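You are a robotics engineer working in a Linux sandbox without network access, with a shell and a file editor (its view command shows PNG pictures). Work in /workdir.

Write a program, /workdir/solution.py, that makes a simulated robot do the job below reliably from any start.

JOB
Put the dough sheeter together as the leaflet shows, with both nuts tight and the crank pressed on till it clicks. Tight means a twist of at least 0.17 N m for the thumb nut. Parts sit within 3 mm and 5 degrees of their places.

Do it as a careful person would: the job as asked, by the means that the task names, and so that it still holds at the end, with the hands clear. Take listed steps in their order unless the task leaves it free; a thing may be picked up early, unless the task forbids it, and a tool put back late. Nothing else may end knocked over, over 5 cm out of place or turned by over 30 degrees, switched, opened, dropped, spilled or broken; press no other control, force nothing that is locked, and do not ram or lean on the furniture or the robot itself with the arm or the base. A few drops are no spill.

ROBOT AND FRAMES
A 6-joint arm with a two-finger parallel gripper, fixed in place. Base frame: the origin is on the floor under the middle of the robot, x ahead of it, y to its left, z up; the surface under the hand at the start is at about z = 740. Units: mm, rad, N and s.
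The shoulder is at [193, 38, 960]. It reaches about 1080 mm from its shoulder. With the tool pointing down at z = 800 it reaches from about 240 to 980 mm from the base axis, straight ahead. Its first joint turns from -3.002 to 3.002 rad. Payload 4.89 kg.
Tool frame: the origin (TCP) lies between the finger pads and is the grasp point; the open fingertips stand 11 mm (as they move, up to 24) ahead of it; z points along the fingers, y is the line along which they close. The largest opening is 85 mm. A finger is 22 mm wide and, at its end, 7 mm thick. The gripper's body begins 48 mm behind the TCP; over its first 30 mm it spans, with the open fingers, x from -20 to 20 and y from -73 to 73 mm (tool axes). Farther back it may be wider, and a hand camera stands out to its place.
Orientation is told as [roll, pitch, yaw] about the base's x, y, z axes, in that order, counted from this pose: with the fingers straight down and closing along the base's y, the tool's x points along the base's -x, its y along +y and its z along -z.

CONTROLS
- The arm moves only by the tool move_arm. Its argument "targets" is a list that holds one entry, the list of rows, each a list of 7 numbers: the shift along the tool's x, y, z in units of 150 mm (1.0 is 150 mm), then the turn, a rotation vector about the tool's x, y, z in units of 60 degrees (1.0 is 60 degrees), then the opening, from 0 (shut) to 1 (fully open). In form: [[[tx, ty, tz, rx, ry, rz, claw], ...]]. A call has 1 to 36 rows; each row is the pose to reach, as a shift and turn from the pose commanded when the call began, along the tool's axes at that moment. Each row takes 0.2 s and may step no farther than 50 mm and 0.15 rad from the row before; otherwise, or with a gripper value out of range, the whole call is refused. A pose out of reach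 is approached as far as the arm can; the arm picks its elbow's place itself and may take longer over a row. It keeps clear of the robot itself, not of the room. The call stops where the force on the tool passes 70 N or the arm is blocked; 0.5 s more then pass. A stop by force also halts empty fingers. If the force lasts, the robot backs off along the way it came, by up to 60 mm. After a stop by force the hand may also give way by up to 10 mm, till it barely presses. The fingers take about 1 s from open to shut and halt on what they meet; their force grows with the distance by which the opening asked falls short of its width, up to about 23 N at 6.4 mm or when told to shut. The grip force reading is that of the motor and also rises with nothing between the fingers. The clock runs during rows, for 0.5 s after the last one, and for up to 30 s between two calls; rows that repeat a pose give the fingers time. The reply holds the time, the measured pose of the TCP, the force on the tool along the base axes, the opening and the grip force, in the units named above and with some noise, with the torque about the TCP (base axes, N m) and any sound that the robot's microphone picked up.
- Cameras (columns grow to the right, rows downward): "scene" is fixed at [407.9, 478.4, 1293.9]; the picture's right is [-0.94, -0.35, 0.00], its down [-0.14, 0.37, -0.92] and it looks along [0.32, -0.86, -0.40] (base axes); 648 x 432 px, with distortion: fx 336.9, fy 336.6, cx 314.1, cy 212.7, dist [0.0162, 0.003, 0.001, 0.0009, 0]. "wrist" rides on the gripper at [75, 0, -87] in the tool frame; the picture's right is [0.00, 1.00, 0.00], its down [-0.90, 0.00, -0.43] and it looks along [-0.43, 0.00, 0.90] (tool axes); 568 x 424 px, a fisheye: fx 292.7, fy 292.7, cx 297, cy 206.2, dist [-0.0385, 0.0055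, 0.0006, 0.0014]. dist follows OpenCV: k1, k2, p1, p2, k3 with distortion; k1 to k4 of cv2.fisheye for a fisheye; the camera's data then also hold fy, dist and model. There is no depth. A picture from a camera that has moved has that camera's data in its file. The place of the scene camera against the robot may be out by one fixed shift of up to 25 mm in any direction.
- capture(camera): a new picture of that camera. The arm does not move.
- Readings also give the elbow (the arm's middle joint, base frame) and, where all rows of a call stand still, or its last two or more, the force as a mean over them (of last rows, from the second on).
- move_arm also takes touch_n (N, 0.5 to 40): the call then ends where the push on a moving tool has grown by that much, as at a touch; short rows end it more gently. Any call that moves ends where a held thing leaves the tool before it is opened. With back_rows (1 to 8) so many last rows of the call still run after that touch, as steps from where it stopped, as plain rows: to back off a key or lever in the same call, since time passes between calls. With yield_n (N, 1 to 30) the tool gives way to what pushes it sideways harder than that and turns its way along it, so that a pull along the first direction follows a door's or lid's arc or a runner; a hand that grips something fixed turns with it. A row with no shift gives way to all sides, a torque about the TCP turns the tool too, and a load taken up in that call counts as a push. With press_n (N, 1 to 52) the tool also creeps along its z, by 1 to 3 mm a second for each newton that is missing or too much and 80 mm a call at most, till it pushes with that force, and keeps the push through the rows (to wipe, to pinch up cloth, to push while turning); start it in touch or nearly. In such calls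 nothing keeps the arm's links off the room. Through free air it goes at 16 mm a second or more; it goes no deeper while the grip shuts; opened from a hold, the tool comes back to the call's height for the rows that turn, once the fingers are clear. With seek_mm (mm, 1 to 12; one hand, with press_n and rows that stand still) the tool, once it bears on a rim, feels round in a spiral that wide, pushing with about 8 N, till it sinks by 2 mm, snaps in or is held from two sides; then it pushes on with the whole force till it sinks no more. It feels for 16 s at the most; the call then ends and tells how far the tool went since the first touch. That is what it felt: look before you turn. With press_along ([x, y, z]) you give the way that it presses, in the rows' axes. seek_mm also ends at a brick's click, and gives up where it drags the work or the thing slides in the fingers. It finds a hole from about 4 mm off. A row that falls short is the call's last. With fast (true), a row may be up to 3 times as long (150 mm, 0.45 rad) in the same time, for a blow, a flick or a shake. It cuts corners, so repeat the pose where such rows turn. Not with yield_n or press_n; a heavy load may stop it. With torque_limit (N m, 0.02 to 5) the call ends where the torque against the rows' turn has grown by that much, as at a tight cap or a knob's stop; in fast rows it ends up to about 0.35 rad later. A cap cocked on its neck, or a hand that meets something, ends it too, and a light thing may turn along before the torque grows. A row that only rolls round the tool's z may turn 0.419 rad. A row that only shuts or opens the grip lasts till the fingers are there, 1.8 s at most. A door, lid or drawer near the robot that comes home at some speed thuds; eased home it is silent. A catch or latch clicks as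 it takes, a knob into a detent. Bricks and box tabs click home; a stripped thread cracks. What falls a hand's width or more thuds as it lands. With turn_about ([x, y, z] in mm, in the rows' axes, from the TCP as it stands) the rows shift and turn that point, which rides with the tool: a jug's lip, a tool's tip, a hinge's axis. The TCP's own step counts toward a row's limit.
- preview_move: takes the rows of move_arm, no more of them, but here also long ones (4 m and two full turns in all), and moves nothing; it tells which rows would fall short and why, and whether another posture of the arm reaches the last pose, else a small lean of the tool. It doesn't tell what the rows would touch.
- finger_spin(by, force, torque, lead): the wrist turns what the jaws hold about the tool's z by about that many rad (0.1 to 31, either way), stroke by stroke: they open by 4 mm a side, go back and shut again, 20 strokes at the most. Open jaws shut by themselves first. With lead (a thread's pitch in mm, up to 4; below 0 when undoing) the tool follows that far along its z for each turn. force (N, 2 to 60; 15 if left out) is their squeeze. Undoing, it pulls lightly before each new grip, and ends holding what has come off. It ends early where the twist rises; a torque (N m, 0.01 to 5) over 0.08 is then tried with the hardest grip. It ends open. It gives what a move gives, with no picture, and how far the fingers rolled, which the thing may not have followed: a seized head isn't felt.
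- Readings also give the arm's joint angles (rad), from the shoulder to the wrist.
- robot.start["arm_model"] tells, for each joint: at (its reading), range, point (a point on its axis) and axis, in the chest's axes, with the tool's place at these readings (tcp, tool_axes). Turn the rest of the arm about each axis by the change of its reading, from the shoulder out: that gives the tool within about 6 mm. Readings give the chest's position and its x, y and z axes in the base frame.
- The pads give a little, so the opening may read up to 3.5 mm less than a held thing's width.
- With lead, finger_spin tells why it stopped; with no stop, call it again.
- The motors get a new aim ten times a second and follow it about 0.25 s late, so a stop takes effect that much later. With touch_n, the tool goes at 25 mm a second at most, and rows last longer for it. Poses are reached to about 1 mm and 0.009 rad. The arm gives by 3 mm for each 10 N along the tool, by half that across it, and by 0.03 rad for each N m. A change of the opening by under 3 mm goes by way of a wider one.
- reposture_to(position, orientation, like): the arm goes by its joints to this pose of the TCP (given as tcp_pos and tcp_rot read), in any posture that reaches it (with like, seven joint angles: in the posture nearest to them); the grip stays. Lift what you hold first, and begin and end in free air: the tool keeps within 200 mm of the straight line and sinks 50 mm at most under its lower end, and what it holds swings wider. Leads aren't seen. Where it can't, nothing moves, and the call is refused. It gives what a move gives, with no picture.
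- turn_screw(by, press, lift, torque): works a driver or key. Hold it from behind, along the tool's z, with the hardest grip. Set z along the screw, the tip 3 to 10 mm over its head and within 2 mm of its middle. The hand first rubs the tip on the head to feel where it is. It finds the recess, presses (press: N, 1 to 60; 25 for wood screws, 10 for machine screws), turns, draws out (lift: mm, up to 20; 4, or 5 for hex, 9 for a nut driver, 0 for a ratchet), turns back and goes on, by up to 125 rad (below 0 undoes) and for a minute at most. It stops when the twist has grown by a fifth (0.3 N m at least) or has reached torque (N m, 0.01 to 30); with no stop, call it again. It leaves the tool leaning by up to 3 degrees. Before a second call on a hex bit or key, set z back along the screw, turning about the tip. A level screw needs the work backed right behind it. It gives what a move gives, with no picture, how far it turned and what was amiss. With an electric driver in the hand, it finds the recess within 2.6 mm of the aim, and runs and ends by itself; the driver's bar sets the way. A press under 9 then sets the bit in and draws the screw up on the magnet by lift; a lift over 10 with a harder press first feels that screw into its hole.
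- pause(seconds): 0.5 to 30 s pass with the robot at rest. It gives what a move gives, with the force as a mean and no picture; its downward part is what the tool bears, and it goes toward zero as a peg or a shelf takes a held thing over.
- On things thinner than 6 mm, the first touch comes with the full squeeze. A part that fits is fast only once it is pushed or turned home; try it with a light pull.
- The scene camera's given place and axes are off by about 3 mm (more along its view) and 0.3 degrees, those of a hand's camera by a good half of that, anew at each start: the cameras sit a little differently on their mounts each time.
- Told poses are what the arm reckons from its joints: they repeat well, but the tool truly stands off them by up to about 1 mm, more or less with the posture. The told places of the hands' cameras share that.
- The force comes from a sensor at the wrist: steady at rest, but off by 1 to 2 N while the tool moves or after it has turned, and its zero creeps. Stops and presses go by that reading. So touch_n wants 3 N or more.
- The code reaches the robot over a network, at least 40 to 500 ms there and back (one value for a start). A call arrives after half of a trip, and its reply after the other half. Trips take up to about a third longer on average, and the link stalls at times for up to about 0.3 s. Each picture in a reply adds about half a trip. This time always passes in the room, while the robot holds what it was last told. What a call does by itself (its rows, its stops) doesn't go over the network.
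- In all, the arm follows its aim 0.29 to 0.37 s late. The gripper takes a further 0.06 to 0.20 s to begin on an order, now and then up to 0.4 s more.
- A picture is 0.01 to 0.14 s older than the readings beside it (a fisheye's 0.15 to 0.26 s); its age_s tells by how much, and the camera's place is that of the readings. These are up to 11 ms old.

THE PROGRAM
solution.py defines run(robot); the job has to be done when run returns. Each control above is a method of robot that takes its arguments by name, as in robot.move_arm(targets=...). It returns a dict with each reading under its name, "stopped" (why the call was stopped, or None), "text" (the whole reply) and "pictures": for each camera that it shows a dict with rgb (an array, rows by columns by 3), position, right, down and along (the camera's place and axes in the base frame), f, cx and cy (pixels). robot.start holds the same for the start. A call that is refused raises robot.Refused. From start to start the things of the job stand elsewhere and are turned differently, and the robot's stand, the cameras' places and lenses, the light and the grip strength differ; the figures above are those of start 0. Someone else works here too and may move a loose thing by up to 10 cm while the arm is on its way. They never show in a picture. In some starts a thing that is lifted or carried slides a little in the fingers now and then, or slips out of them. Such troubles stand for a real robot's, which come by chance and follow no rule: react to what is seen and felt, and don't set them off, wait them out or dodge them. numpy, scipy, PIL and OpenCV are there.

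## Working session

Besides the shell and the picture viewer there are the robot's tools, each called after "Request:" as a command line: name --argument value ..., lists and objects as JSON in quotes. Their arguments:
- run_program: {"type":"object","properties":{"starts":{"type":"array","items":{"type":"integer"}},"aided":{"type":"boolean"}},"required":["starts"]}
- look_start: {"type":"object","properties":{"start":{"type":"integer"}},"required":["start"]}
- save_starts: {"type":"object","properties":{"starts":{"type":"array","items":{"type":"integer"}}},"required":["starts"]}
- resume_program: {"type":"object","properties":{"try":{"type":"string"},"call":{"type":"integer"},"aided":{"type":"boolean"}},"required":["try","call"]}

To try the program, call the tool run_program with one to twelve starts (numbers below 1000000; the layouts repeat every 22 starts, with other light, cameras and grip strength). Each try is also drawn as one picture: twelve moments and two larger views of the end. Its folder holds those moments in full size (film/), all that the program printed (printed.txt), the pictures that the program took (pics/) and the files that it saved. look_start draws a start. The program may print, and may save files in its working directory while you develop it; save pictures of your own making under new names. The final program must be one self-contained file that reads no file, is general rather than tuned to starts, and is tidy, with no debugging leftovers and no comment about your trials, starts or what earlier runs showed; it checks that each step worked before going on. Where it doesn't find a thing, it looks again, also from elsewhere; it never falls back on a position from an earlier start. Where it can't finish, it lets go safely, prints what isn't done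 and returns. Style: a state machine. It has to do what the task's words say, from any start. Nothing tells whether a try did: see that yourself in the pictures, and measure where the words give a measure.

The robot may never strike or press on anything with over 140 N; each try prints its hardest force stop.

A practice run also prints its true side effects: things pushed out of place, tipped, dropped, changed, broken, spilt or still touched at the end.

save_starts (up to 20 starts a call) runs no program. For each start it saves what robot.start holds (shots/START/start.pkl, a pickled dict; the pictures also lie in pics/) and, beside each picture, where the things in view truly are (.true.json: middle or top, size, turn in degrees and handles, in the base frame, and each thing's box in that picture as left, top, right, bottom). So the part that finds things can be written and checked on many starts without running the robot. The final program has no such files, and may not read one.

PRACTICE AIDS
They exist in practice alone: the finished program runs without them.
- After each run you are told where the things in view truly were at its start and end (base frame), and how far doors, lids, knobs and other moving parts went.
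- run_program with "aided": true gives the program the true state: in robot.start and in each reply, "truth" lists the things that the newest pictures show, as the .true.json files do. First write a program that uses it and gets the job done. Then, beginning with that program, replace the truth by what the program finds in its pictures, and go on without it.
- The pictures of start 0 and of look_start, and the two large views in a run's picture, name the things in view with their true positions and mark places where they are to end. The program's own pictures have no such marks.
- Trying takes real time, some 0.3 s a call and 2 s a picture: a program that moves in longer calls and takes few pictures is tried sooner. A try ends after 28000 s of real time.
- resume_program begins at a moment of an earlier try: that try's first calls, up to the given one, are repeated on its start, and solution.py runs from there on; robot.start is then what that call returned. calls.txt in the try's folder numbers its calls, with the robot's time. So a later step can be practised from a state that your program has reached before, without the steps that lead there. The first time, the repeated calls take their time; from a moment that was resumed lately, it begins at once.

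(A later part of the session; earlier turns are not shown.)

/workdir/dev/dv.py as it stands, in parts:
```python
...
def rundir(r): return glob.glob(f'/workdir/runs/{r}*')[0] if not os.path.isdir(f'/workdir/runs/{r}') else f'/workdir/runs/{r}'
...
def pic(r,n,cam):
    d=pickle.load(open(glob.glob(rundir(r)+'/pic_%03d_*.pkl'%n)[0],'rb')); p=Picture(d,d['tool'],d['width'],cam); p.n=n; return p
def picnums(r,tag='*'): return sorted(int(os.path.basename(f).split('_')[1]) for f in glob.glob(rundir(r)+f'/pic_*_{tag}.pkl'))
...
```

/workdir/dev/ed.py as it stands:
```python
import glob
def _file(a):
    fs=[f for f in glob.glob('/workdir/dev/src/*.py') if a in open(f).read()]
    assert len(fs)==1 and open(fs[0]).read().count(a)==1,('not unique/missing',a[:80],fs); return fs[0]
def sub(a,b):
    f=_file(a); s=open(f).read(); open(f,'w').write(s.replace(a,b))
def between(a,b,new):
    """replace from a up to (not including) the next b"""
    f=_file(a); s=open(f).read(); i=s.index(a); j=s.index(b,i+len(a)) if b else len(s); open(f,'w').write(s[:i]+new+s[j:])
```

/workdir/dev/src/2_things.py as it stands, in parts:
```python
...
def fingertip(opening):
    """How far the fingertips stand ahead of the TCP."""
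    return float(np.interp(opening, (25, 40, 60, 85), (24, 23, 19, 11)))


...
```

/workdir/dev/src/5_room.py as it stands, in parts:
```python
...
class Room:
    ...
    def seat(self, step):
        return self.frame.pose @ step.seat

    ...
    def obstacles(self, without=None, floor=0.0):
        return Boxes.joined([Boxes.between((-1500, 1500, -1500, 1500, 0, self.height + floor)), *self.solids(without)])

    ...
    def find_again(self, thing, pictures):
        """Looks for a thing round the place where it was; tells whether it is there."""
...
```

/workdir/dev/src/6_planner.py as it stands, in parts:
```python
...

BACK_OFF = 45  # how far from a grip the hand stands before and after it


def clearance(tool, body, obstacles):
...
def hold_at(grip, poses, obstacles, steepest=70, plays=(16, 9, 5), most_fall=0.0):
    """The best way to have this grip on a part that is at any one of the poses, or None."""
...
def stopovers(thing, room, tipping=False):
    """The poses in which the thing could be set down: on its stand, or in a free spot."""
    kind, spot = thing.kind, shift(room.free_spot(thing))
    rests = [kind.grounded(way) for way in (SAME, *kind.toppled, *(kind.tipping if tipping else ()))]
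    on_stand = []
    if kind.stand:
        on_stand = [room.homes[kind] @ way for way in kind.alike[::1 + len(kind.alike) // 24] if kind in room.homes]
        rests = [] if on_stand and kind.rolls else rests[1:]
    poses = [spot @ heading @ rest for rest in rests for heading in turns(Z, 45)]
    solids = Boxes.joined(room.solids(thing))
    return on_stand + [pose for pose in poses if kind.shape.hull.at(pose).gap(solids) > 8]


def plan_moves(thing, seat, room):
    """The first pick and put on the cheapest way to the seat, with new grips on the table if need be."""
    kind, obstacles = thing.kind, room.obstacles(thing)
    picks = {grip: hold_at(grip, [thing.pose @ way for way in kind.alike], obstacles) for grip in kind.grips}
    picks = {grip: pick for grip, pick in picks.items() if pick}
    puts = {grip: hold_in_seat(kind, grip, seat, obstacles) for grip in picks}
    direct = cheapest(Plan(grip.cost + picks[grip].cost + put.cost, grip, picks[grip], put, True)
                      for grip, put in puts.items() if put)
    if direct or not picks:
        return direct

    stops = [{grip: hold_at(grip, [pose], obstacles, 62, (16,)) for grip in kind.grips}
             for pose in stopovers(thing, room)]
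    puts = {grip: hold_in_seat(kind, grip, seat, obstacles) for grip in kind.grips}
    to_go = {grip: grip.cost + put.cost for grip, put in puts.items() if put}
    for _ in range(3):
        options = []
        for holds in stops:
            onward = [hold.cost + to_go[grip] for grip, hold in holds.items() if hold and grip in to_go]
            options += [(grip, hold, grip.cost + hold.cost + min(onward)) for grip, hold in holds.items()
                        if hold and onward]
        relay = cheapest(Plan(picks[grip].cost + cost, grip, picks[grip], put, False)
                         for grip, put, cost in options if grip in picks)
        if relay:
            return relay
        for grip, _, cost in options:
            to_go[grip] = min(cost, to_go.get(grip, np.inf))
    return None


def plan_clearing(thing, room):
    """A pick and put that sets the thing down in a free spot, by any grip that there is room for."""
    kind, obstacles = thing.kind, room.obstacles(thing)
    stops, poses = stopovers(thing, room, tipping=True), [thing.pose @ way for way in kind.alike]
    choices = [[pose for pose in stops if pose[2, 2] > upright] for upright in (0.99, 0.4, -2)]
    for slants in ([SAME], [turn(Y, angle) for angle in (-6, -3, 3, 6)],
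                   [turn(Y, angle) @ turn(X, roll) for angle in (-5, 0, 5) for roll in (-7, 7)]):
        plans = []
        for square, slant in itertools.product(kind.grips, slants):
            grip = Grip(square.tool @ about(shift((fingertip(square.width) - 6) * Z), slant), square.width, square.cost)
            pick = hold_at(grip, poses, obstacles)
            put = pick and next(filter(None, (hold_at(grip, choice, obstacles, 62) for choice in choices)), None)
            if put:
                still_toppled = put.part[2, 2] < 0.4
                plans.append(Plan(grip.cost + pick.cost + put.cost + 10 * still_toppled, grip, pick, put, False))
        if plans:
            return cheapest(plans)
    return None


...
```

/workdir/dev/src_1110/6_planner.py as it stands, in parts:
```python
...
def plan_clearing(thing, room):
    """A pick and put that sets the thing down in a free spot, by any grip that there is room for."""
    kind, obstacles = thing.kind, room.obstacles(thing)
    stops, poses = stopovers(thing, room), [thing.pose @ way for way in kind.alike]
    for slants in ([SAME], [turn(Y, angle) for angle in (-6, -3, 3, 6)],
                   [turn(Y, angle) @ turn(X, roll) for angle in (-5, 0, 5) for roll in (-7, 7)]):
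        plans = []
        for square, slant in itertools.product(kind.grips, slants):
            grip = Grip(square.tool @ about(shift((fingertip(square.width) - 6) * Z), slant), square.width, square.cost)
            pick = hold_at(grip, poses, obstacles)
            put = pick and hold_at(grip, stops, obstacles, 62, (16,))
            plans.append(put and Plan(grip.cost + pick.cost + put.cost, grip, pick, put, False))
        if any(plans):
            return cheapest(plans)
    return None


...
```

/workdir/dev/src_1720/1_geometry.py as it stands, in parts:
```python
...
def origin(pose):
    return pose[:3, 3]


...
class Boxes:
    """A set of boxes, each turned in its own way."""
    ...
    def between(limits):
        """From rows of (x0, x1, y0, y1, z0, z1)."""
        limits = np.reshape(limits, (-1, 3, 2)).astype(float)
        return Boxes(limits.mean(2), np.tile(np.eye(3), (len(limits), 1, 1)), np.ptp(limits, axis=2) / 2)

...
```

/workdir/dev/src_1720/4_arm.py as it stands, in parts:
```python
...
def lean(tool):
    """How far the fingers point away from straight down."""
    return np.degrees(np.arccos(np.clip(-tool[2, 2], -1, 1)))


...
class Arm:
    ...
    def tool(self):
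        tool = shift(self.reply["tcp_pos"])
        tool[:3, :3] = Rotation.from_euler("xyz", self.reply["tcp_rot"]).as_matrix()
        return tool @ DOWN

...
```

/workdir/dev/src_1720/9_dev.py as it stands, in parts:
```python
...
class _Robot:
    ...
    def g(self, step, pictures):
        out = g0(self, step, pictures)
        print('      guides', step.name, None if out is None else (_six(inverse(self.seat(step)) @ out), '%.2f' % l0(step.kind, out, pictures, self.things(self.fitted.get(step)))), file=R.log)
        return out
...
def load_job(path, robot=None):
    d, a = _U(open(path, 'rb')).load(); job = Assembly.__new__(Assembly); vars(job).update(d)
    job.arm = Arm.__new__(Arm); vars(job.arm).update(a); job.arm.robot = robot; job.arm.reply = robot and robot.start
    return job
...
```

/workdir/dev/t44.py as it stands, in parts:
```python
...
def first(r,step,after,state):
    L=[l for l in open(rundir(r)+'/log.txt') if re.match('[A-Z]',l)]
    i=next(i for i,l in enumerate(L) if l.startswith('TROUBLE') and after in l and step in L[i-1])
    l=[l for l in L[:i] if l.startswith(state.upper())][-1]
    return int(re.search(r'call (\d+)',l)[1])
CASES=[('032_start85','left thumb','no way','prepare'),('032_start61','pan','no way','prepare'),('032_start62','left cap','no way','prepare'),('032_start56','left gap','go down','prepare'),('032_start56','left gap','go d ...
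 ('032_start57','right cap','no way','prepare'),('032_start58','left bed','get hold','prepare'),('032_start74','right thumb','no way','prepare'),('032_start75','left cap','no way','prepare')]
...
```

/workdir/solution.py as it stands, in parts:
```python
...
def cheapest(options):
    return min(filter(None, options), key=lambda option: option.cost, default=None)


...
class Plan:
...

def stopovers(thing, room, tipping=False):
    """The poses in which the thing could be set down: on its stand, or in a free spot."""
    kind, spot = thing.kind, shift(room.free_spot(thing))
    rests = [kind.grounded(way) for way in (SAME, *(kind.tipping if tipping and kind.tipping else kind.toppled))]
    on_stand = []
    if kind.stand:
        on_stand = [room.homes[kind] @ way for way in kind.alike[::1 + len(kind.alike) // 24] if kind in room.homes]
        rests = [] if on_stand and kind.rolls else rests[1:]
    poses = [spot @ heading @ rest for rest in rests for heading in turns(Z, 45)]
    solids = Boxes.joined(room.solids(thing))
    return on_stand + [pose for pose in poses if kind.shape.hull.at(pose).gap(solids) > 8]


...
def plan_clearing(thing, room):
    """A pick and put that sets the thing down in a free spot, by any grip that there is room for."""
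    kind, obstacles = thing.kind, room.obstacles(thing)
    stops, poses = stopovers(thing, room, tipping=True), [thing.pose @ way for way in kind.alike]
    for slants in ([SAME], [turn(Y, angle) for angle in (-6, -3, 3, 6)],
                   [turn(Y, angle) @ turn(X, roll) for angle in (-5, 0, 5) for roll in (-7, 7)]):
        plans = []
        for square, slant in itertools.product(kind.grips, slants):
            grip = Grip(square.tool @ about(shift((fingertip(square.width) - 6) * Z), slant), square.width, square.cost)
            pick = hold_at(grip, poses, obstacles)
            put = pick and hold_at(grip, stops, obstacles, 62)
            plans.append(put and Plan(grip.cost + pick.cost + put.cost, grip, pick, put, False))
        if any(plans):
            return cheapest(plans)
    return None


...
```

View /workdir/v/m.png

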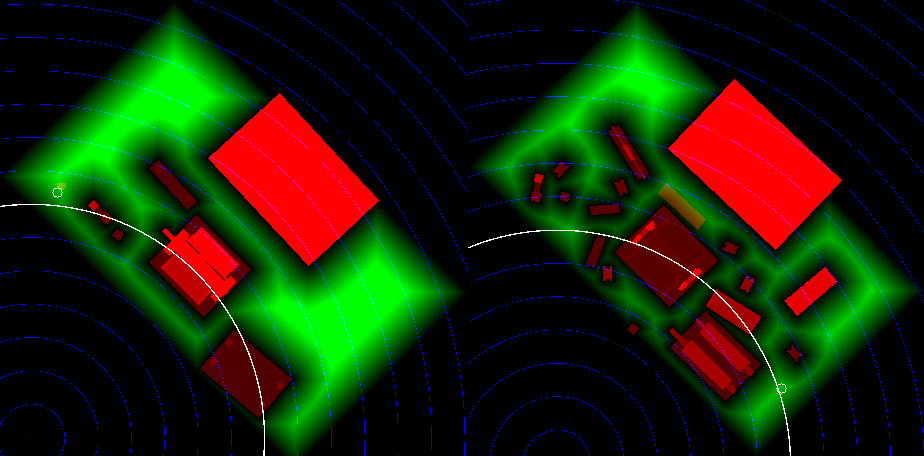

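```bash
cd /workdir/dev; export OMP_NUM_THREADS=1 OPENBLAS_NUM_THREADS=1; cat > t48.py <<'E'
from t44 import *
def gs(g): return (int(g.tool[1,1].round()),*np.round(origin(g.tool)+fingertip(g.width)*g.tool[:3,2]).astype(int).tolist(),round(np.degrees(np.arctan2(g.tool[0,2],-g.tool[2,2]))))
r,step,after,state=CASES[0]
n=first(r,step,after,state); j=load_job(rundir(r)+'/state_%03d_%s.pkl'%(n,state)); t=j.part; room=j.room; k=t.kind; obs=room.obstacles(t)
G=[g for g in k.grips if g.cost==1 and not g.spare and 25<gs(g)[-1]<65]
tab=Boxes.between((-1500, 1500, -1500, 1500, 0, room.height))
for o in (obs,tab):
  for s in stopovers(t,room):
    if s[2,2]>-.5: print(s[2,2].round(), sorted({gs(g)[::4] for g in G if hold_at(g,[s],o,62,(16,))}))
  print()
E
python3 t48.py
```

```text
1.0 []
1.0 [(-1, 30), (-1, 45), (1, 30), (1, 45)]
1.0 [(-1, 30)]
1.0 [(-1, 30), (1, 30)]
1.0 [(-1, 30), (1, 30)]
1.0 [(-1, 30), (1, 30)]
1.0 [(1, 30), (1, 45)]
1.0 [(-1, 30), (1, 30)]
0.0 [(-1, 60), (1, 60)]
0.0 [(-1, 60), (1, 60)]
0.0 [(-1, 45), (-1, 60)]
0.0 [(-1, 60), (1, 60)]
0.0 []
0.0 [(-1, 45), (-1, 60), (1, 45), (1, 60)]
0.0 [(1, 60)]
0.0 [(-1, 60), (1, 60)]

1.0 []
1.0 [(-1, 30), (-1, 45), (1, 30), (1, 45)]
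1.0 [(-1, 30)]
1.0 [(-1, 30), (1, 30)]
1.0 [(-1, 30), (-1, 45), (1, 30), (1, 45)]
1.0 [(-1, 30), (-1, 45), (1, 30), (1, 45)]
1.0 [(1, 30), (1, 45)]
1.0 [(-1, 30), (1, 30)]
0.0 [(-1, 45), (-1, 60), (1, 45), (1, 60)]
0.0 [(-1, 45), (-1, 60), (1, 45), (1, 60)]
0.0 [(-1, 45), (-1, 60)]
0.0 [(-1, 60), (1, 60)]
0.0 []
0.0 [(-1, 45), (-1, 60), (1, 45), (1, 60)]
0.0 [(1, 60)]
0.0 [(-1, 60), (1, 60)]
```

```bash
cd /workdir/dev; export OMP_NUM_THREADS=1 OPENBLAS_NUM_THREADS=1; cat > t51.py <<'E'
from t44 import *
for r,step,after,state in [CASES[i] for i in (0,1)]:
    n=first(r,step,after,state); j=load_job(rundir(r)+'/state_%03d_%s.pkl'%(n,state)); t=j.part; room=j.room; k=t.kind
    if 'pan' in step: room.find_again(t,[pic(r,q,j.arm.camera) for q in [q for q in picnums(r) if q<=n][-3:]])
    for i in range(5):
        t0=time.time(); p=plan_moves(t,room.seat(j.step),room); how='moves'
        if not p: p=plan_clearing(t,room); how='clear'
        print(r,how,p and (round(lean(p.pick.tool)),round(lean(p.put.tool)),p.grip.width,p.put.part[2,2].round(2),p.final,origin(p.put.part)),round(time.time()-t0))
        if not p or p.final or .4<p.put.part[2,2]<.9: break
        t.pose=p.put.part
E
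python3 t51.py
```

```text
032_start85 moves (0, 0, 23, np.float64(0.0), False, array([ 144.61, -729.99,  751.21])) 3
032_start85 moves (45, 45, 23, np.float64(1.0), False, array([ 138.95, -735.65,  739.81])) 3
032_start85 moves (0, 0, 23, np.float64(1.0), True, array([ 615.15, -425.32,  899.91])) 1
032_start61 clear (0, 0, 38, np.float64(-1.0), False, array([ 733.14, -225.04,  761.72])) 3
032_start61 clear (0, 0, 38, np.float64(-1.0), False, array([ 733.14, -225.04,  761.72])) 3
032_start61 clear (0, 0, 38, np.float64(-1.0), False, array([ 733.14, -225.04,  761.72])) 3
032_start61 clear (0, 0, 38, np.float64(-1.0), False, array([ 733.14, -225.04,  761.72])) 3
032_start61 clear (0, 0, 38, np.float64(-1.0), False, array([ 733.14, -225.04,  761.72])) 3
```

```bash
cd /workdir/dev; export OMP_NUM_THREADS=1 OPENBLAS_NUM_THREADS=1; cat > e1.py <<'E'
from ed import *
sub('''    stops = [{grip: hold_at(grip, [pose], obstacles, 62, (16,)) for grip in kind.grips}
             for pose in stopovers(thing, room)]
''','''    stops = [(pose, {grip: hold_at(grip, [pose], obstacles, 62, (16,)) for grip in kind.grips})
             for pose in stopovers(thing, room, tipping=True)]
''')
sub('''        for holds in stops:
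            onward = [hold.cost + to_go[grip] for grip, hold in holds.items() if hold and grip in to_go]
''','''        for pose, holds in stops:
            onward = [hold.cost + to_go[grip] for grip, hold in holds.items() if hold and grip in to_go]
            if any(np.isclose(pose[2, 2], way[2, 2]) for way in kind.tipping):
                onward = [TIPPING_COST]
''')
sub('''BACK_OFF = 45  # how far from a grip the hand stands before and after it
''','''BACK_OFF = 45  # how far from a grip the hand stands before and after it
TIPPING_COST = 15  # of letting a part drop upright and taking it from there
''')
E
python3 e1.py; python3 t51.py
```

```text
032_start85 moves (0, 0, 23, np.float64(0.0), False, array([ 144.61, -729.99,  751.21])) 3
032_start85 moves (45, 45, 23, np.float64(1.0), False, array([ 138.95, -735.65,  739.81])) 3
032_start85 moves (0, 0, 23, np.float64(1.0), True, array([ 615.15, -425.32,  899.91])) 1
032_start61 moves (0, 0, 38, np.float64(-1.0), False, array([ 733.14, -225.04,  761.72])) 5
032_start61 moves (60, 60, 38, np.float64(0.5), False, array([ 723.61, -225.04,  809.  ])) 5
```

```bash
cd /workdir/dev; export OMP_NUM_THREADS=1 OPENBLAS_NUM_THREADS=1; cat > e1.py <<'E'
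from ed import *
sub('''stops, poses = stopovers(thing, room, tipping=True), [''','''stops, poses = stopovers(thing, room), [''')
sub('''    choices = [[pose for pose in stops if pose[2, 2] > upright] for upright in (0.99, 0.4, -2)]
''','''    upright = [pose for pose in stops if pose[2, 2] > 0.99]
''')
between('''            put = pick and next(filter''','''            return cheapest(plans)''','''            put = pick and (hold_at(grip, upright, obstacles, 62) or hold_at(grip, stops, obstacles, 62))
            plans.append(put and Plan(grip.cost + pick.cost + put.cost, grip, pick, put, False))
        if any(plans):
''')
sub('''def stopovers(thing, room, tipping=False):''','''def stopovers(thing, room, tipping=()):''')
sub('''*(kind.tipping if tipping else ()))]''','''*tipping)]''')
sub('''stopovers(thing, room, tipping=True)]''','''stopovers(thing, room, kind.tipping)]''')
E
python3 e1.py; python3 t51.py; cat inject.py; echo ------; cat inject2.py; cat mk.sh; tail -3 ../solution.py; grep -n "^[A-Z]" ../runs/032_start61/log.txt | head -20; cat cases.py | head -40
```

```text
032_start85 moves (0, 0, 23, np.float64(0.0), False, array([ 144.61, -729.99,  751.21])) 3
032_start85 moves (45, 45, 23, np.float64(1.0), False, array([ 138.95, -735.65,  739.81])) 3
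032_start85 moves (0, 0, 23, np.float64(1.0), True, array([ 615.15, -425.32,  899.91])) 1
032_start61 moves (0, 0, 38, np.float64(-1.0), False, array([ 733.14, -225.04,  761.72])) 5
032_start61 moves (60, 60, 38, np.float64(0.5), False, array([ 723.61, -225.04,  809.  ])) 5
# fault injection: parts are let go in mid carry, to practise the recovery
def SCRIPT(job, R):
    seed = int(abs(R.start['tcp_pos'][0] * 10 + R.start['tcp_pos'][1] * 7)) + SEED; rng = np.random.default_rng(seed)
    names, drops = GROUPS[seed % len(GROUPS)]
    STEPS[:] = [s for s in STEPS if any(n in s.name for n in names)]; job.step = STEPS[0]
    due = [s for s in STEPS for n in drops if n in s.name]; print('group', seed % len(GROUPS))
    go, finish = job.arm.go, job.finish
    def dropping(poses):
        if R.tag == 'carry' and job.step in due and job.plan.final:
            due.remove(job.step); job.setbacks[job.step] = 0; steps = [p for a, b in zip([job.arm.aim, *poses], poses) for p in straight(a, b, 45)]
            far = [i for i, p in enumerate(steps) if job.part.kind.shape.hull.at(shift((0, 0, 760 - p[2, 3])) @ p @ job.in_hand).gap(job.room.frame.hull, 99) > NEAR]
            k = int(rng.choice([i for i in far if i < 16] or [1])); rows = []
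            for i, p in enumerate(steps[:k + 3]):
                q = inverse(job.arm.aim) @ p; rows.append([*origin(q) / 150, *rotation_vector(q) / 60, (i >= k) * min(85, job.plan.grip.width + 10) / 85])
            job.arm.call('move_arm', targets=[np.array(rows).tolist()]); job.arm.set_opening(0)
            raise Trouble('DROP row %d' % k)
        return go(poses)
    type(job.arm).go = lambda self, poses: dropping(poses)
    def go_on():
        if job.to_do() and not job.laden():
            bad = job.to_do()[0]; print('FAILED', bad.name)
            free = ('pan', 'table', 'guard', 'crank', 'top', 'nut'); after = STEPS[STEPS.index(bad) + 1:]
            lost = [bad] + ([] if any(n in bad.name for n in free) else [s for s in after if ('nut' in s.name if 'cap' in bad.name else not any(n in s.name for n in ('guard', 'cap', 'nut')))])
            STEPS[:] = [s for s in STEPS if s not in lost]; job.room.missing.clear()
            if job.to_do(): return job.choose
        return finish()
    job.finish = go_on
    job.run(job.survey)
------
# fault injection: parts are let go in mid carry, to practise the recovery
def SCRIPT(job, R):
    seed = int(abs(R.start['tcp_pos'][0] * 10 + R.start['tcp_pos'][1] * 7)) + SEED; rng = np.random.default_rng(seed)
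    names, drops = GROUPS[seed % len(GROUPS)]
    STEPS[:] = [s for s in STEPS if any(n in s.name for n in names)]; job.step = STEPS[0]
    due = [s for s in STEPS for n in drops if n in s.name]; print('group', seed % len(GROUPS))
    go, finish = job.arm.go, job.finish
    def dropping(poses):
        if R.tag == 'carry' and job.step in due and job.plan.final:
            due.remove(job.step); job.setbacks[job.step] = 0; steps = [p for a, b in zip([job.arm.aim, *poses], poses) for p in straight(a, b, 45)]
            far = [i for i, p in enumerate(steps) if job.part.kind.shape.hull.at(shift((0, 0, 760 - p[2, 3])) @ p @ job.in_hand).gap(job.room.frame.hull, 99) < NEAR]
            k = int(rng.choice([i for i in far if i < len(steps) - 2] or [1])); rows = []
            for i, p in enumerate(steps[:k + 3]):
                q = inverse(job.arm.aim) @ p; rows.append([*origin(q) / 150, *rotation_vector(q) / 60, (i >= k) * min(85, job.plan.grip.width + 10) / 85])
            job.arm.call('move_arm', targets=[np.array(rows).tolist()]); job.arm.set_opening(0)
            raise Trouble('DROP row %d' % k)
        return go(poses)
    type(job.arm).go = lambda self, poses: dropping(poses)
    def go_on():
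        if job.to_do() and not job.laden():
            bad = job.to_do()[0]; print('FAILED', bad.name)
            free = ('pan', 'table', 'guard', 'crank', 'top', 'nut'); after = STEPS[STEPS.index(bad) + 1:]
            lost = [bad] + ([] if any(n in bad.name for n in free) else [s for s in after if ('nut' in s.name if 'cap' in bad.name else not any(n in s.name for n in ('guard', 'cap', 'nut')))])
            STEPS[:] = [s for s in STEPS if s not in lost]; job.room.missing.clear()
            if job.to_do(): return job.choose
        return finish()
    job.finish = go_on
    job.run(job.survey)
#!/bin/bash
# dev build; extra lines from stdin args
cd /workdir; cat dev/src/[1-9]*.py > solution.py; for a in "$@"; do if [ -f "$a" ]; then cat "$a" >> solution.py; else echo "$a" >> solution.py; fi; done; python -m py_compile solution.py && wc -l solution.py
    job.finish = go_on
    job.run(job.survey)
SEED=0; NEAR=25; GROUPS=[(('pan','table','block','roller','guard'),('bed','gap','top')),(('pan','table','block','roller','guard','cap','nut'),('cap','nut'))]
1:SURVEY [flour pan] call 0 cpu 0
314:CHOOSE [flour pan] call 32 cpu 38
315:LOCATE [flour pan] call 32 cpu 38
332:PREPARE [flour pan] call 34 cpu 39
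333:REACH [flour pan] call 34 cpu 39
342:GRASP [flour pan] call 37 cpu 39
345:CARRY [flour pan] call 39 cpu 39
347:TROUBLE stopped in row 8: the held thing left the tool; the commanded pose is now the measured one
348:RECOVER [flour pan] call 40 cpu 39
349:CHOOSE [flour pan] call 40 cpu 39
350:LOCATE [flour pan] call 40 cpu 39
446:EXAMINE [flour pan] call 42 cpu 42
534:PREPARE [flour pan] call 48 cpu 47
535:MAKE_ROOM [flour pan] call 48 cpu 48
536:REACH [flour pan] call 48 cpu 49
544:GRASP [flour pan] call 51 cpu 50
547:CARRY [flour pan] call 53 cpu 50
549:SET_DOWN [flour pan] call 54 cpu 50
551:RELEASE [flour pan] call 55 cpu 50
554:CHOOSE [flour pan] call 57 cpu 50
from dv import *
def cases(pat='0[12]*'):
    """first examine after each drop: (run, state call, picture numbers)"""
    for d in sorted(glob.glob(f'/workdir/runs/{pat}')):
        if not os.path.exists(d+'/log.txt') or int(os.path.basename(d)[:3])<17: continue
        fresh=False
        for l in open(d+'/log.txt'):
            if l.startswith('TROUBLE') and ('DROP' in l or 'left the tool' in l): fresh=True
            if l.startswith('EXAMINE') and fresh:
                fresh=False; n=int(l.split()[-3]); r=os.path.basename(d)
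                yield r,n,[k for k in picnums(r,'examine') if n<k<=n+7]
if __name__=='__main__':
    ims=[]
    for r,n,ns in cases():
        j=load_job(rundir(r)+'/state_%03d_examine.pkl'%n); ps=[pic(r,k,j.arm.camera) for k in ns]; t0=time.time()
        if len(sys.argv)>1 and not any(a in f'{r}:{n}' or a in j.part.kind.name for a in sys.argv[1:]): continue
        ok=j.room.find_again(j.part,ps); s=likeness(j.part.kind,j.part.pose,ps,j.room.things(j.part))
        print(r,n,len(ns),j.part.kind.name,ok,'%.2f'%s,'up',j.part.pose[2,:3],'low %.1f'%(j.part.corners[:,2].min()-j.room.height),'%.0fs'%(time.time()-t0),flush=True)
        p=ps[-1]; half=int(np.clip(1.6*j.part.kind.shape.radius*300/norm(j.part.middle-origin(p.pose)),40,200))
        ims.append(overlay(p,[j.part],half=half,sc=135/half,label=f'{r[-2:]} {n} {s:.2f}'))
    grid(ims,7)
```

```bash
cd /workdir/dev; export OMP_NUM_THREADS=1 OPENBLAS_NUM_THREADS=1; sed -i "s/pat='0\[12\]\*'/pat='0[123]*'/" cases.py; time timeout 200 python3 cases.py pan
```

```text
021_start44 48 3 flour pan True 0.63 up [0. 0. 1.] low 0.0 3s
021_start48 43 3 flour pan True 0.72 up [0. 0. 1.] low 0.0 7s
021_start50 43 3 flour pan True 0.73 up [0. 0. 1.] low 0.0 7s
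027_start25 43 3 flour pan True 0.72 up [0. 0. 1.] low 0.0 6s
027_start27 43 3 flour pan True 0.72 up [0. 0. 1.] low 0.0 7s
028_start29 43 3 flour pan True 0.72 up [0. 0. 1.] low 0.0 5s
028_start29 58 3 flour pan True 0.66 up [0. 0. 1.] low 0.0 7s
028_start34 43 3 flour pan True 0.68 up [0. 0. 1.] low 0.0 6s
028_start34 58 3 flour pan True 0.70 up [0. 0. 1.] low 0.0 6s
028_start35 43 3 flour pan True 0.67 up [-0.06  0.2   0.98] low 0.2 13s
028_start35 59 3 flour pan True 0.74 up [-0.09  0.09  0.99] low -0.0 12s
028_start37 43 3 flour pan True 0.74 up [0. 0. 1.] low 0.0 7s
028_start37 58 3 flour pan True 0.74 up [0. 0. 1.] low 0.0 7s
030_start79 42 3 flour pan True 0.69 up [0.05 0.02 1.  ] low 12.5 13s
032_start61 42 3 flour pan True 0.76 up [ 0.  0. -1.] low 0.0 6s
real	1m55.657s
user	1m52.933s
sys	0m0.538s
```

View /workdir/v/m.png

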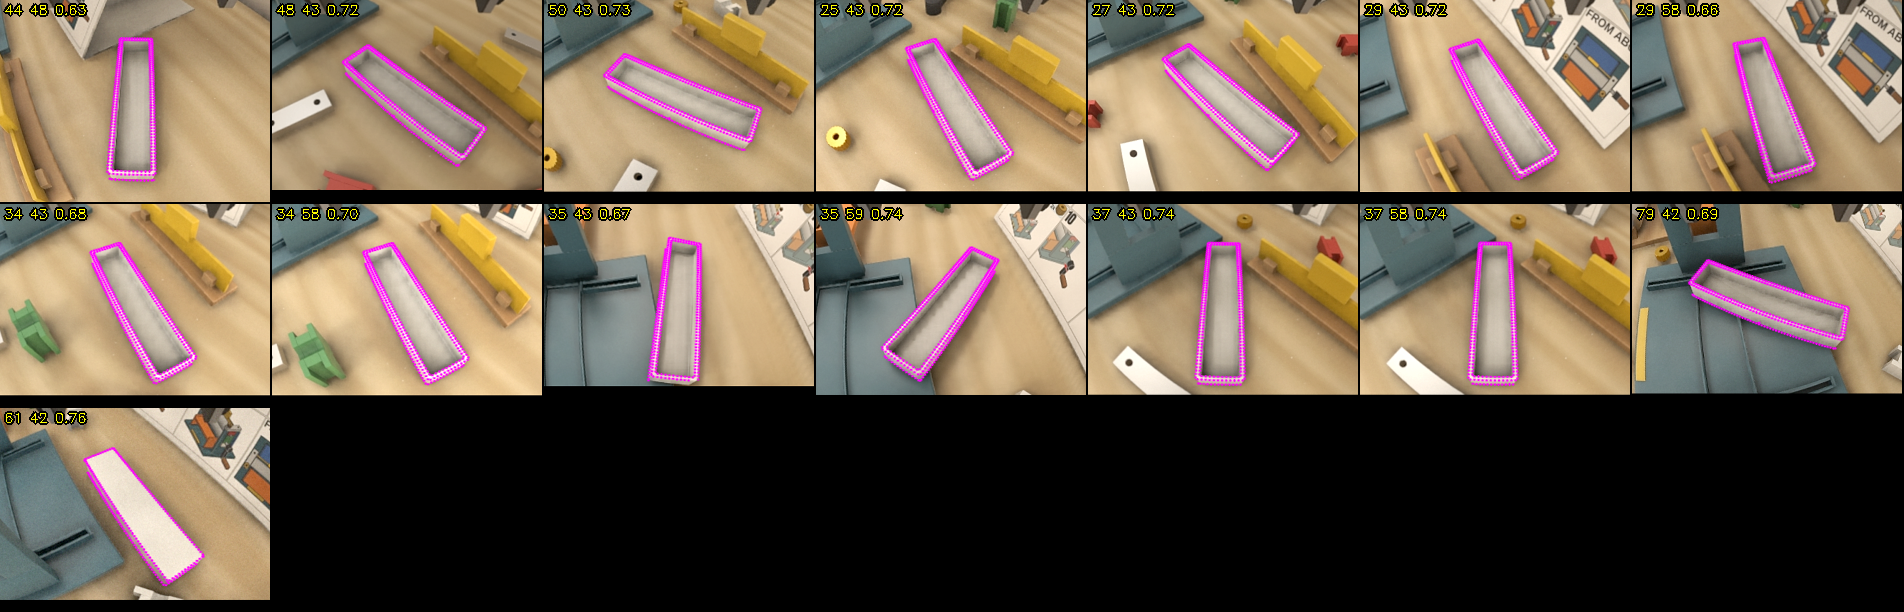

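```bash
cd /workdir/dev; ./mk.sh dev/inject.py "SEED=3; NEAR=15; GROUPS=[(('pan','cap','nut'),('cap','nut'))]"
```

```text
1841 solution.py
```

Request:
run_program --starts '[61,85,57,62,74,75,58]'

```text
start 61: the program ran to its end; ended at 804 s after 194 calls; force stops 0; side effects: none; picture: runs/033_start61/film.png
truly, at the start (base frame, mm): feed table middle [821.0, -517.0, 789.0], turned -41.0 degrees; take-off table middle [589.0, -456.0, 772.0], turned 32.0 degrees; flour pan middle [457.0, -826.0, 751.0], turned 44.0 degrees; bed block middle [579.0, -647.0, 751.0], turned 112.0 degrees; bed block middle [341.0, -806.0, 751.0], turned -11.0 degrees; gap block middle [631.0, -540.0, 761.0], turned -155.0 degrees; gap block middle [213.0, -569.0, 761.0], turned 180.0 degrees; top block middle [70.0, -883.0, 750.0], turned 41.0 degrees; top block middle [252.0, -827.0, 750.0], turned -22.0 degrees; plain roller middle [561.0, -349.0, 774.0], turned -44.0 degrees; drive roller middle [497.0, -307.0, 774.0], turned -34.0 degrees; finger guard middle [273.0, -934.0, 776.0], turned -122.0 degrees; cap bar middle [203.0, -762.0, 746.0], turned -95.0 degrees; cap bar middle [176.0, -635.0, 746.0], turned -160.0 degrees; thumb nut middle [290.0, -404.0, 748.0], turned 165.0 degrees; thumb nut middle [83.0, -800.0, 748.0], turned -150.0 degrees
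truly, at the end (base frame, mm): feed table middle [821.0, -517.0, 789.0], turned -41.0 degrees; take-off table middle [589.0, -456.0, 772.0], turned 32.0 degrees; flour pan middle [390.0, -622.0, 765.0], turned -135.0 degrees; bed block middle [579.0, -647.0, 751.0], turned 112.0 degrees; bed block middle [341.0, -806.0, 751.0], turned -11.0 degrees; gap block middle [631.0, -540.0, 761.0], turned -155.0 degrees; gap block middle [213.0, -569.0, 761.0], turned 180.0 degrees; top block middle [70.0, -883.0, 750.0], turned 41.0 degrees; top block middle [252.0, -827.0, 750.0], turned -22.0 degrees; plain roller middle [561.0, -349.0, 774.0], turned -44.0 degrees; drive roller middle [497.0, -307.0, 774.0], turned -34.0 degrees; finger guard middle [273.0, -934.0, 776.0], turned -122.0 degrees; cap bar middle [319.0, -693.0, 894.0], turned -135.0 degrees; cap bar middle [459.0, -552.0, 894.0], turned -135.0 degrees; thumb nut middle [438.0, -532.0, 908.0], turned 151.0 degrees; thumb nut middle [298.0, -672.0, 908.0], turned 167.0 degrees
group 0
left cap bar: DROP row 4
right cap bar: the fingers didn't get hold of it
right cap bar: DROP row 4
left thumb nut: DROP row 5
right thumb nut: DROP row 10
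The dough sheeter is put together.

start 85: the program ran to its end; ended at 910 s after 224 calls; force stops 0; side effects: none; picture: runs/033_start85/film.png
truly, at the start (base frame, mm): feed table middle [817.0, -389.0, 789.0], turned -141.0 degrees; take-off table middle [771.0, -301.0, 772.0], turned 45.0 degrees; flour pan middle [424.0, -678.0, 751.0], turned -144.0 degrees; bed block middle [972.0, -424.0, 751.0], turned 88.0 degrees; bed block middle [398.0, -613.0, 751.0], turned -43.0 degrees; gap block middle [751.0, -562.0, 761.0], turned 107.0 degrees; gap block middle [496.0, -883.0, 761.0], turned 73.0 degrees; top block middle [232.0, -610.0, 750.0], turned -52.0 degrees; top block middle [341.0, -776.0, 750.0], turned 114.0 degrees; plain roller middle [729.0, -220.0, 774.0], turned -48.0 degrees; drive roller middle [667.0, -174.0, 774.0], turned -38.0 degrees; finger guard middle [486.0, -759.0, 776.0], turned -133.0 degrees; cap bar middle [359.0, -545.0, 746.0], turned -124.0 degrees; cap bar middle [554.0, -788.0, 746.0], turned 126.0 degrees; thumb nut middle [416.0, -421.0, 748.0], turned 107.0 degrees; thumb nut middle [321.0, -608.0, 748.0], turned -90.0 degrees
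truly, at the end (base frame, mm): feed table middle [817.0, -389.0, 789.0], turned -141.0 degrees; take-off table middle [771.0, -301.0, 772.0], turned 45.0 degrees; flour pan middle [566.0, -516.0, 765.0], turned -135.0 degrees; bed block middle [972.0, -424.0, 751.0], turned 88.0 degrees; bed block middle [398.0, -613.0, 751.0], turned -43.0 degrees; gap block middle [751.0, -562.0, 761.0], turned 107.0 degrees; gap block middle [496.0, -883.0, 761.0], turned 73.0 degrees; top block middle [232.0, -610.0, 750.0], turned -52.0 degrees; top block middle [341.0, -776.0, 750.0], turned 114.0 degrees; plain roller middle [729.0, -220.0, 774.0], turned -48.0 degrees; drive roller middle [667.0, -174.0, 774.0], turned -38.0 degrees; finger guard middle [486.0, -759.0, 776.0], turned -133.0 degrees; cap bar middle [635.0, -446.0, 894.0], turned -135.0 degrees; cap bar middle [495.0, -586.0, 894.0], turned -135.0 degrees; thumb nut middle [615.0, -426.0, 908.0], turned 125.0 degrees; thumb nut middle [475.0, -566.0, 908.0], turned -140.0 degrees
group 0
left cap bar: DROP row 2
right cap bar: stopped in row 5: the held thing left the tool; the commanded pose is now the measured one
right cap bar: DROP row 11
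left thumb nut: DROP row 4
right thumb nut: DROP row 7
The dough sheeter is put together.

start 57: the program ran to its end; ended at 796 s after 201 calls; force stops 0; side effects: none; picture: runs/033_start57/film.png
truly, at the start (base frame, mm): feed table middle [916.0, -400.0, 789.0], turned 140.0 degrees; take-off table middle [722.0, -371.0, 772.0], turned -139.0 degrees; flour pan middle [723.0, -600.0, 751.0], turned -140.0 degrees; bed block middle [925.0, -264.0, 751.0], turned -131.0 degrees; bed block middle [619.0, -706.0, 751.0], turned 170.0 degrees; gap block middle [853.0, -455.0, 761.0], turned -7.0 degrees; gap block middle [308.0, -761.0, 761.0], turned -107.0 degrees; top block middle [477.0, -344.0, 750.0], turned 58.0 degrees; top block middle [390.0, -483.0, 750.0], turned -59.0 degrees; plain roller middle [725.0, -241.0, 774.0], turned -38.0 degrees; drive roller middle [657.0, -206.0, 774.0], turned -28.0 degrees; finger guard middle [436.0, -796.0, 776.0], turned -118.0 degrees; cap bar middle [382.0, -627.0, 746.0], turned 157.0 degrees; cap bar middle [213.0, -781.0, 746.0], turned 51.0 degrees; thumb nut middle [612.0, -359.0, 748.0], turned 126.0 degrees; thumb nut middle [459.0, -435.0, 748.0], turned 135.0 degrees
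truly, at the end (base frame, mm): feed table middle [916.0, -400.0, 789.0], turned 140.0 degrees; take-off table middle [722.0, -371.0, 772.0], turned -139.0 degrees; flour pan middle [566.0, -516.0, 765.0], turned 45.0 degrees; bed block middle [925.0, -264.0, 751.0], turned -131.0 degrees; bed block middle [619.0, -706.0, 751.0], turned 170.0 degrees; gap block middle [853.0, -455.0, 761.0], turned -7.0 degrees; gap block middle [308.0, -761.0, 761.0], turned -107.0 degrees; top block middle [477.0, -344.0, 750.0], turned 58.0 degrees; top block middle [390.0, -483.0, 750.0], turned -59.0 degrees; plain roller middle [725.0, -241.0, 774.0], turned -38.0 degrees; drive roller middle [657.0, -206.0, 774.0], turned -28.0 degrees; finger guard middle [436.0, -796.0, 776.0], turned -118.0 degrees; cap bar middle [635.0, -446.0, 894.0], turned -135.0 degrees; cap bar middle [496.0, -585.0, 894.0], turned -135.0 degrees; thumb nut middle [615.0, -426.0, 908.0], turned 131.0 degrees; thumb nut middle [475.0, -566.0, 908.0], turned 104.0 degrees
group 0
left cap bar: DROP row 0
right cap bar: DROP row 9
left thumb nut: DROP row 4
right thumb nut: DROP row 3
The dough sheeter is put together.

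start 62: the program ran to its end; ended at 960 s after 223 calls; force stops 0; side effects: none; picture: runs/033_start62/film.png
truly, at the start (base frame, mm): feed table middle [631.0, -680.0, 789.0], turned 34.0 degrees; take-off table middle [748.0, -463.0, 772.0], turned -126.0 degrees; flour pan middle [300.0, -724.0, 751.0], turned -47.0 degrees; bed block middle [871.0, -494.0, 751.0], turned 5.0 degrees; bed block middle [468.0, -832.0, 751.0], turned -28.0 degrees; gap block middle [861.0, -298.0, 761.0], turned 70.0 degrees; gap block middle [385.0, -484.0, 761.0], turned 66.0 degrees; top block middle [224.0, -896.0, 750.0], turned 45.0 degrees; top block middle [433.0, -931.0, 750.0], turned -161.0 degrees; plain roller middle [679.0, -308.0, 774.0], turned -41.0 degrees; drive roller middle [613.0, -269.0, 774.0], turned -31.0 degrees; finger guard middle [356.0, -858.0, 776.0], turned -132.0 degrees; cap bar middle [314.0, -642.0, 746.0], turned -117.0 degrees; cap bar middle [142.0, -687.0, 746.0], turned 123.0 degrees; thumb nut middle [281.0, -540.0, 748.0], turned -55.0 degrees; thumb nut middle [196.0, -710.0, 748.0], turned 2.0 degrees
truly, at the end (base frame, mm): feed table middle [631.0, -680.0, 789.0], turned 34.0 degrees; take-off table middle [748.0, -463.0, 772.0], turned -126.0 degrees; flour pan middle [495.0, -586.0, 765.0], turned -135.0 degrees; bed block middle [871.0, -494.0, 751.0], turned 5.0 degrees; bed block middle [468.0, -832.0, 751.0], turned -28.0 degrees; gap block middle [861.0, -298.0, 761.0], turned 70.0 degrees; gap block middle [385.0, -484.0, 761.0], turned 66.0 degrees; top block middle [224.0, -896.0, 750.0], turned 45.0 degrees; top block middle [433.0, -931.0, 750.0], turned -161.0 degrees; plain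 roller middle [679.0, -308.0, 774.0], turned -41.0 degrees; drive roller middle [613.0, -269.0, 774.0], turned -31.0 degrees; finger guard middle [356.0, -858.0, 776.0], turned -132.0 degrees; cap bar middle [566.0, -517.0, 894.0], turned -135.0 degrees; cap bar middle [425.0, -656.0, 894.0], turned -135.0 degrees; thumb nut middle [544.0, -496.0, 908.0], turned -8.0 degrees; thumb nut middle [404.0, -636.0, 908.0], turned -21.0 degrees
group 0
flour pan: it has been moved
left cap bar: DROP row 0
right cap bar: DROP row 4
left thumb nut: DROP row 6
right thumb nut: DROP row 3
The dough sheeter is put together.

start 74: the program ran to its end; ended at 354 s after 140 calls; force stops 0; side effects: none; picture: runs/033_start74/film.png
truly, at the start (base frame, mm): feed table middle [614.0, -571.0, 789.0], turned -116.0 degrees; take-off table middle [781.0, -412.0, 772.0], turned -77.0 degrees; flour pan middle [310.0, -703.0, 751.0], turned -127.0 degrees; bed block middle [732.0, -257.0, 751.0], turned -170.0 degrees; bed block middle [189.0, -704.0, 751.0], turned -45.0 degrees; gap block middle [767.0, -186.0, 761.0], turned -20.0 degrees; gap block middle [501.0, -667.0, 761.0], turned 136.0 degrees; top block middle [237.0, -660.0, 750.0], turned -115.0 degrees; top block middle [283.0, -621.0, 750.0], turned 53.0 degrees; plain roller middle [605.0, -225.0, 774.0], turned -42.0 degrees; drive roller middle [539.0, -186.0, 774.0], turned -32.0 degrees; finger guard middle [399.0, -756.0, 776.0], turned -143.0 degrees; cap bar middle [206.0, -575.0, 746.0], turned 155.0 degrees; cap bar middle [316.0, -395.0, 746.0], turned 148.0 degrees; thumb nut middle [396.0, -309.0, 748.0], turned -139.0 degrees; thumb nut middle [110.0, -566.0, 748.0],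 turned 70.0 degrees
truly, at the end (base frame, mm): feed table middle [614.0, -571.0, 789.0], turned -116.0 degrees; take-off table middle [781.0, -412.0, 772.0], turned -77.0 degrees; flour pan middle [425.0, -516.0, 765.0], turned -135.0 degrees; bed block middle [732.0, -257.0, 751.0], turned -170.0 degrees; bed block middle [189.0, -704.0, 751.0], turned -45.0 degrees; gap block middle [767.0, -186.0, 761.0], turned -20.0 degrees; gap block middle [501.0, -667.0, 761.0], turned 136.0 degrees; top block middle [237.0, -660.0, 750.0], turned -115.0 degrees; top block middle [283.0, -621.0, 750.0], turned 53.0 degrees; plain roller middle [605.0, -225.0, 774.0], turned -42.0 degrees; drive roller middle [539.0, -186.0, 774.0], turned -32.0 degrees; finger guard middle [399.0, -756.0, 776.0], turned -143.0 degrees; cap bar middle [206.0, -575.0, 746.0], turned 155.0 degrees; cap bar middle [-49.0, -749.0, 746.0], turned -179.0 degrees; thumb nut middle [396.0, -309.0, 748.0], turned -139.0 degrees; thumb nut middle [110.0, -566.0, 748.0], turned 70.0 degrees
group 0
left cap bar: it has been moved
left cap bar: DROP row 5
left cap bar: the arm fell short
left cap bar: the arm fell short
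left cap bar: the arm fell short
left cap bar: the arm fell short
FAILED left cap bar
right cap bar: the arm fell short
right cap bar: the arm fell short
right cap bar: the arm fell short
right cap bar: the arm fell short
right cap bar: the arm fell short
FAILED right cap bar
The dough sheeter is put together.

start 75: the program ran to its end; ended at 1080 s after 285 calls; force stops 0; side effects: none; picture: runs/033_start75/film.png
truly, at the start (base frame, mm): feed table middle [786.0, -493.0, 789.0], turned 73.0 degrees; take-off table middle [710.0, -375.0, 772.0], turned -134.0 degrees; flour pan middle [371.0, -751.0, 751.0], turned -135.0 degrees; bed block middle [903.0, -351.0, 751.0], turned -166.0 degrees; bed block middle [217.0, -703.0, 751.0], turned -114.0 degrees; gap block middle [823.0, -363.0, 761.0], turned -134.0 degrees; gap block middle [296.0, -864.0, 761.0], turned 138.0 degrees; top block middle [665.0, -685.0, 750.0], turned 12.0 degrees; top block middle [284.0, -723.0, 750.0], turned -69.0 degrees; plain roller middle [678.0, -272.0, 774.0], turned -46.0 degrees; drive roller middle [614.0, -228.0, 774.0], turned -35.0 degrees; finger guard middle [511.0, -799.0, 776.0], turned -130.0 degrees; cap bar middle [415.0, -422.0, 746.0], turned 137.0 degrees; cap bar middle [354.0, -658.0, 746.0], turned 163.0 degrees; thumb nut middle [555.0, -368.0, 748.0], turned 125.0 degrees; thumb nut middle [702.0, -601.0, 748.0], turned -84.0 degrees
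truly, at the end (base frame, mm): feed table middle [812.0, -90.0, 789.0], turned 179.0 degrees; take-off table middle [710.0, -375.0, 772.0], turned -134.0 degrees; flour pan middle [531.0, -552.0, 765.0], turned -135.0 degrees; bed block middle [903.0, -351.0, 751.0], turned -166.0 degrees; bed block middle [217.0, -703.0, 751.0], turned -114.0 degrees; gap block middle [823.0, -363.0, 761.0], turned -134.0 degrees; gap block middle [296.0, -864.0, 761.0], turned 138.0 degrees; top block middle [665.0, -685.0, 750.0], turned 12.0 degrees; top block middle [284.0, -723.0, 750.0], turned -69.0 degrees; plain roller middle [678.0, -272.0, 774.0], turned -46.0 degrees; drive roller middle [614.0, -228.0, 774.0], turned -35.0 degrees; finger guard middle [511.0, -799.0, 776.0], turned -130.0 degrees; cap bar middle [601.0, -481.0, 894.0], turned -135.0 degrees; cap bar middle [460.0, -622.0, 894.0], turned -135.0 degrees; thumb nut middle [580.0, -461.0, 908.0], turned 115.0 degrees; thumb nut middle [440.0, -601.0, 908.0], turned 99.0 degrees
group 0
left cap bar: DROP row 6
right cap bar: DROP row 2
left thumb nut: DROP row 2
right thumb nut: DROP row 6
right thumb nut: it can't be made out
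right thumb nut: it isn't where it was
The dough sheeter is put together.

start 58: the program ran to its end; ended at 805 s after 184 calls; force stops 0; side effects: none; picture: runs/033_start58/film.png
truly, at the start (base frame, mm): feed table middle [831.0, -338.0, 789.0], turned 119.0 degrees; take-off table middle [894.0, -253.0, 772.0], turned -45.0 degrees; flour pan middle [344.0, -635.0, 751.0], turned -126.0 degrees; bed block middle [817.0, -126.0, 751.0], turned 151.0 degrees; bed block middle [386.0, -496.0, 751.0], turned -81.0 degrees; gap block middle [752.0, -488.0, 761.0], turned -129.0 degrees; gap block middle [634.0, -613.0, 761.0], turned 167.0 degrees; top block middle [113.0, -647.0, 750.0], turned -142.0 degrees; top block middle [240.0, -740.0, 750.0], turned -23.0 degrees; plain roller middle [689.0, -124.0, 774.0], turned -45.0 degrees; drive roller middle [626.0, -80.0, 774.0], turned -35.0 degrees; finger guard middle [433.0, -720.0, 776.0], turned -146.0 degrees; cap bar middle [218.0, -430.0, 746.0], turned 135.0 degrees; cap bar middle [298.0, -456.0, 746.0], turned -35.0 degrees; thumb nut middle [513.0, -219.0, 748.0], turned -174.0 degrees; thumb nut middle [393.0, -322.0, 748.0], turned 33.0 degrees
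truly, at the end (base frame, mm): feed table middle [831.0, -338.0, 789.0], turned 119.0 degrees; take-off table middle [894.0, -253.0, 772.0], turned -45.0 degrees; flour pan middle [530.0, -411.0, 765.0], turned 45.0 degrees; bed block middle [817.0, -126.0, 751.0], turned 151.0 degrees; bed block middle [386.0, -496.0, 751.0], turned -81.0 degrees; gap block middle [752.0, -488.0, 761.0], turned -129.0 degrees; gap block middle [634.0, -613.0, 761.0], turned 167.0 degrees; top block middle [113.0, -647.0, 750.0], turned -142.0 degrees; top block middle [240.0, -740.0, 750.0], turned -23.0 degrees; plain roller middle [689.0, -124.0, 774.0], turned -45.0 degrees; drive roller middle [626.0, -80.0, 774.0], turned -35.0 degrees; finger guard middle [433.0, -720.0, 776.0], turned -146.0 degrees; cap bar middle [460.0, -480.0, 894.0], turned -135.0 degrees; cap bar middle [601.0, -340.0, 894.0], turned 45.0 degrees; thumb nut middle [580.0, -320.0, 908.0], turned 142.0 degrees; thumb nut middle [440.0, -460.0, 908.0], turned -5.0 degrees
group 0
left cap bar: DROP row 0
right cap bar: DROP row 2
left thumb nut: DROP row 2
right thumb nut: DROP row 4
The dough sheeter is put together.
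```

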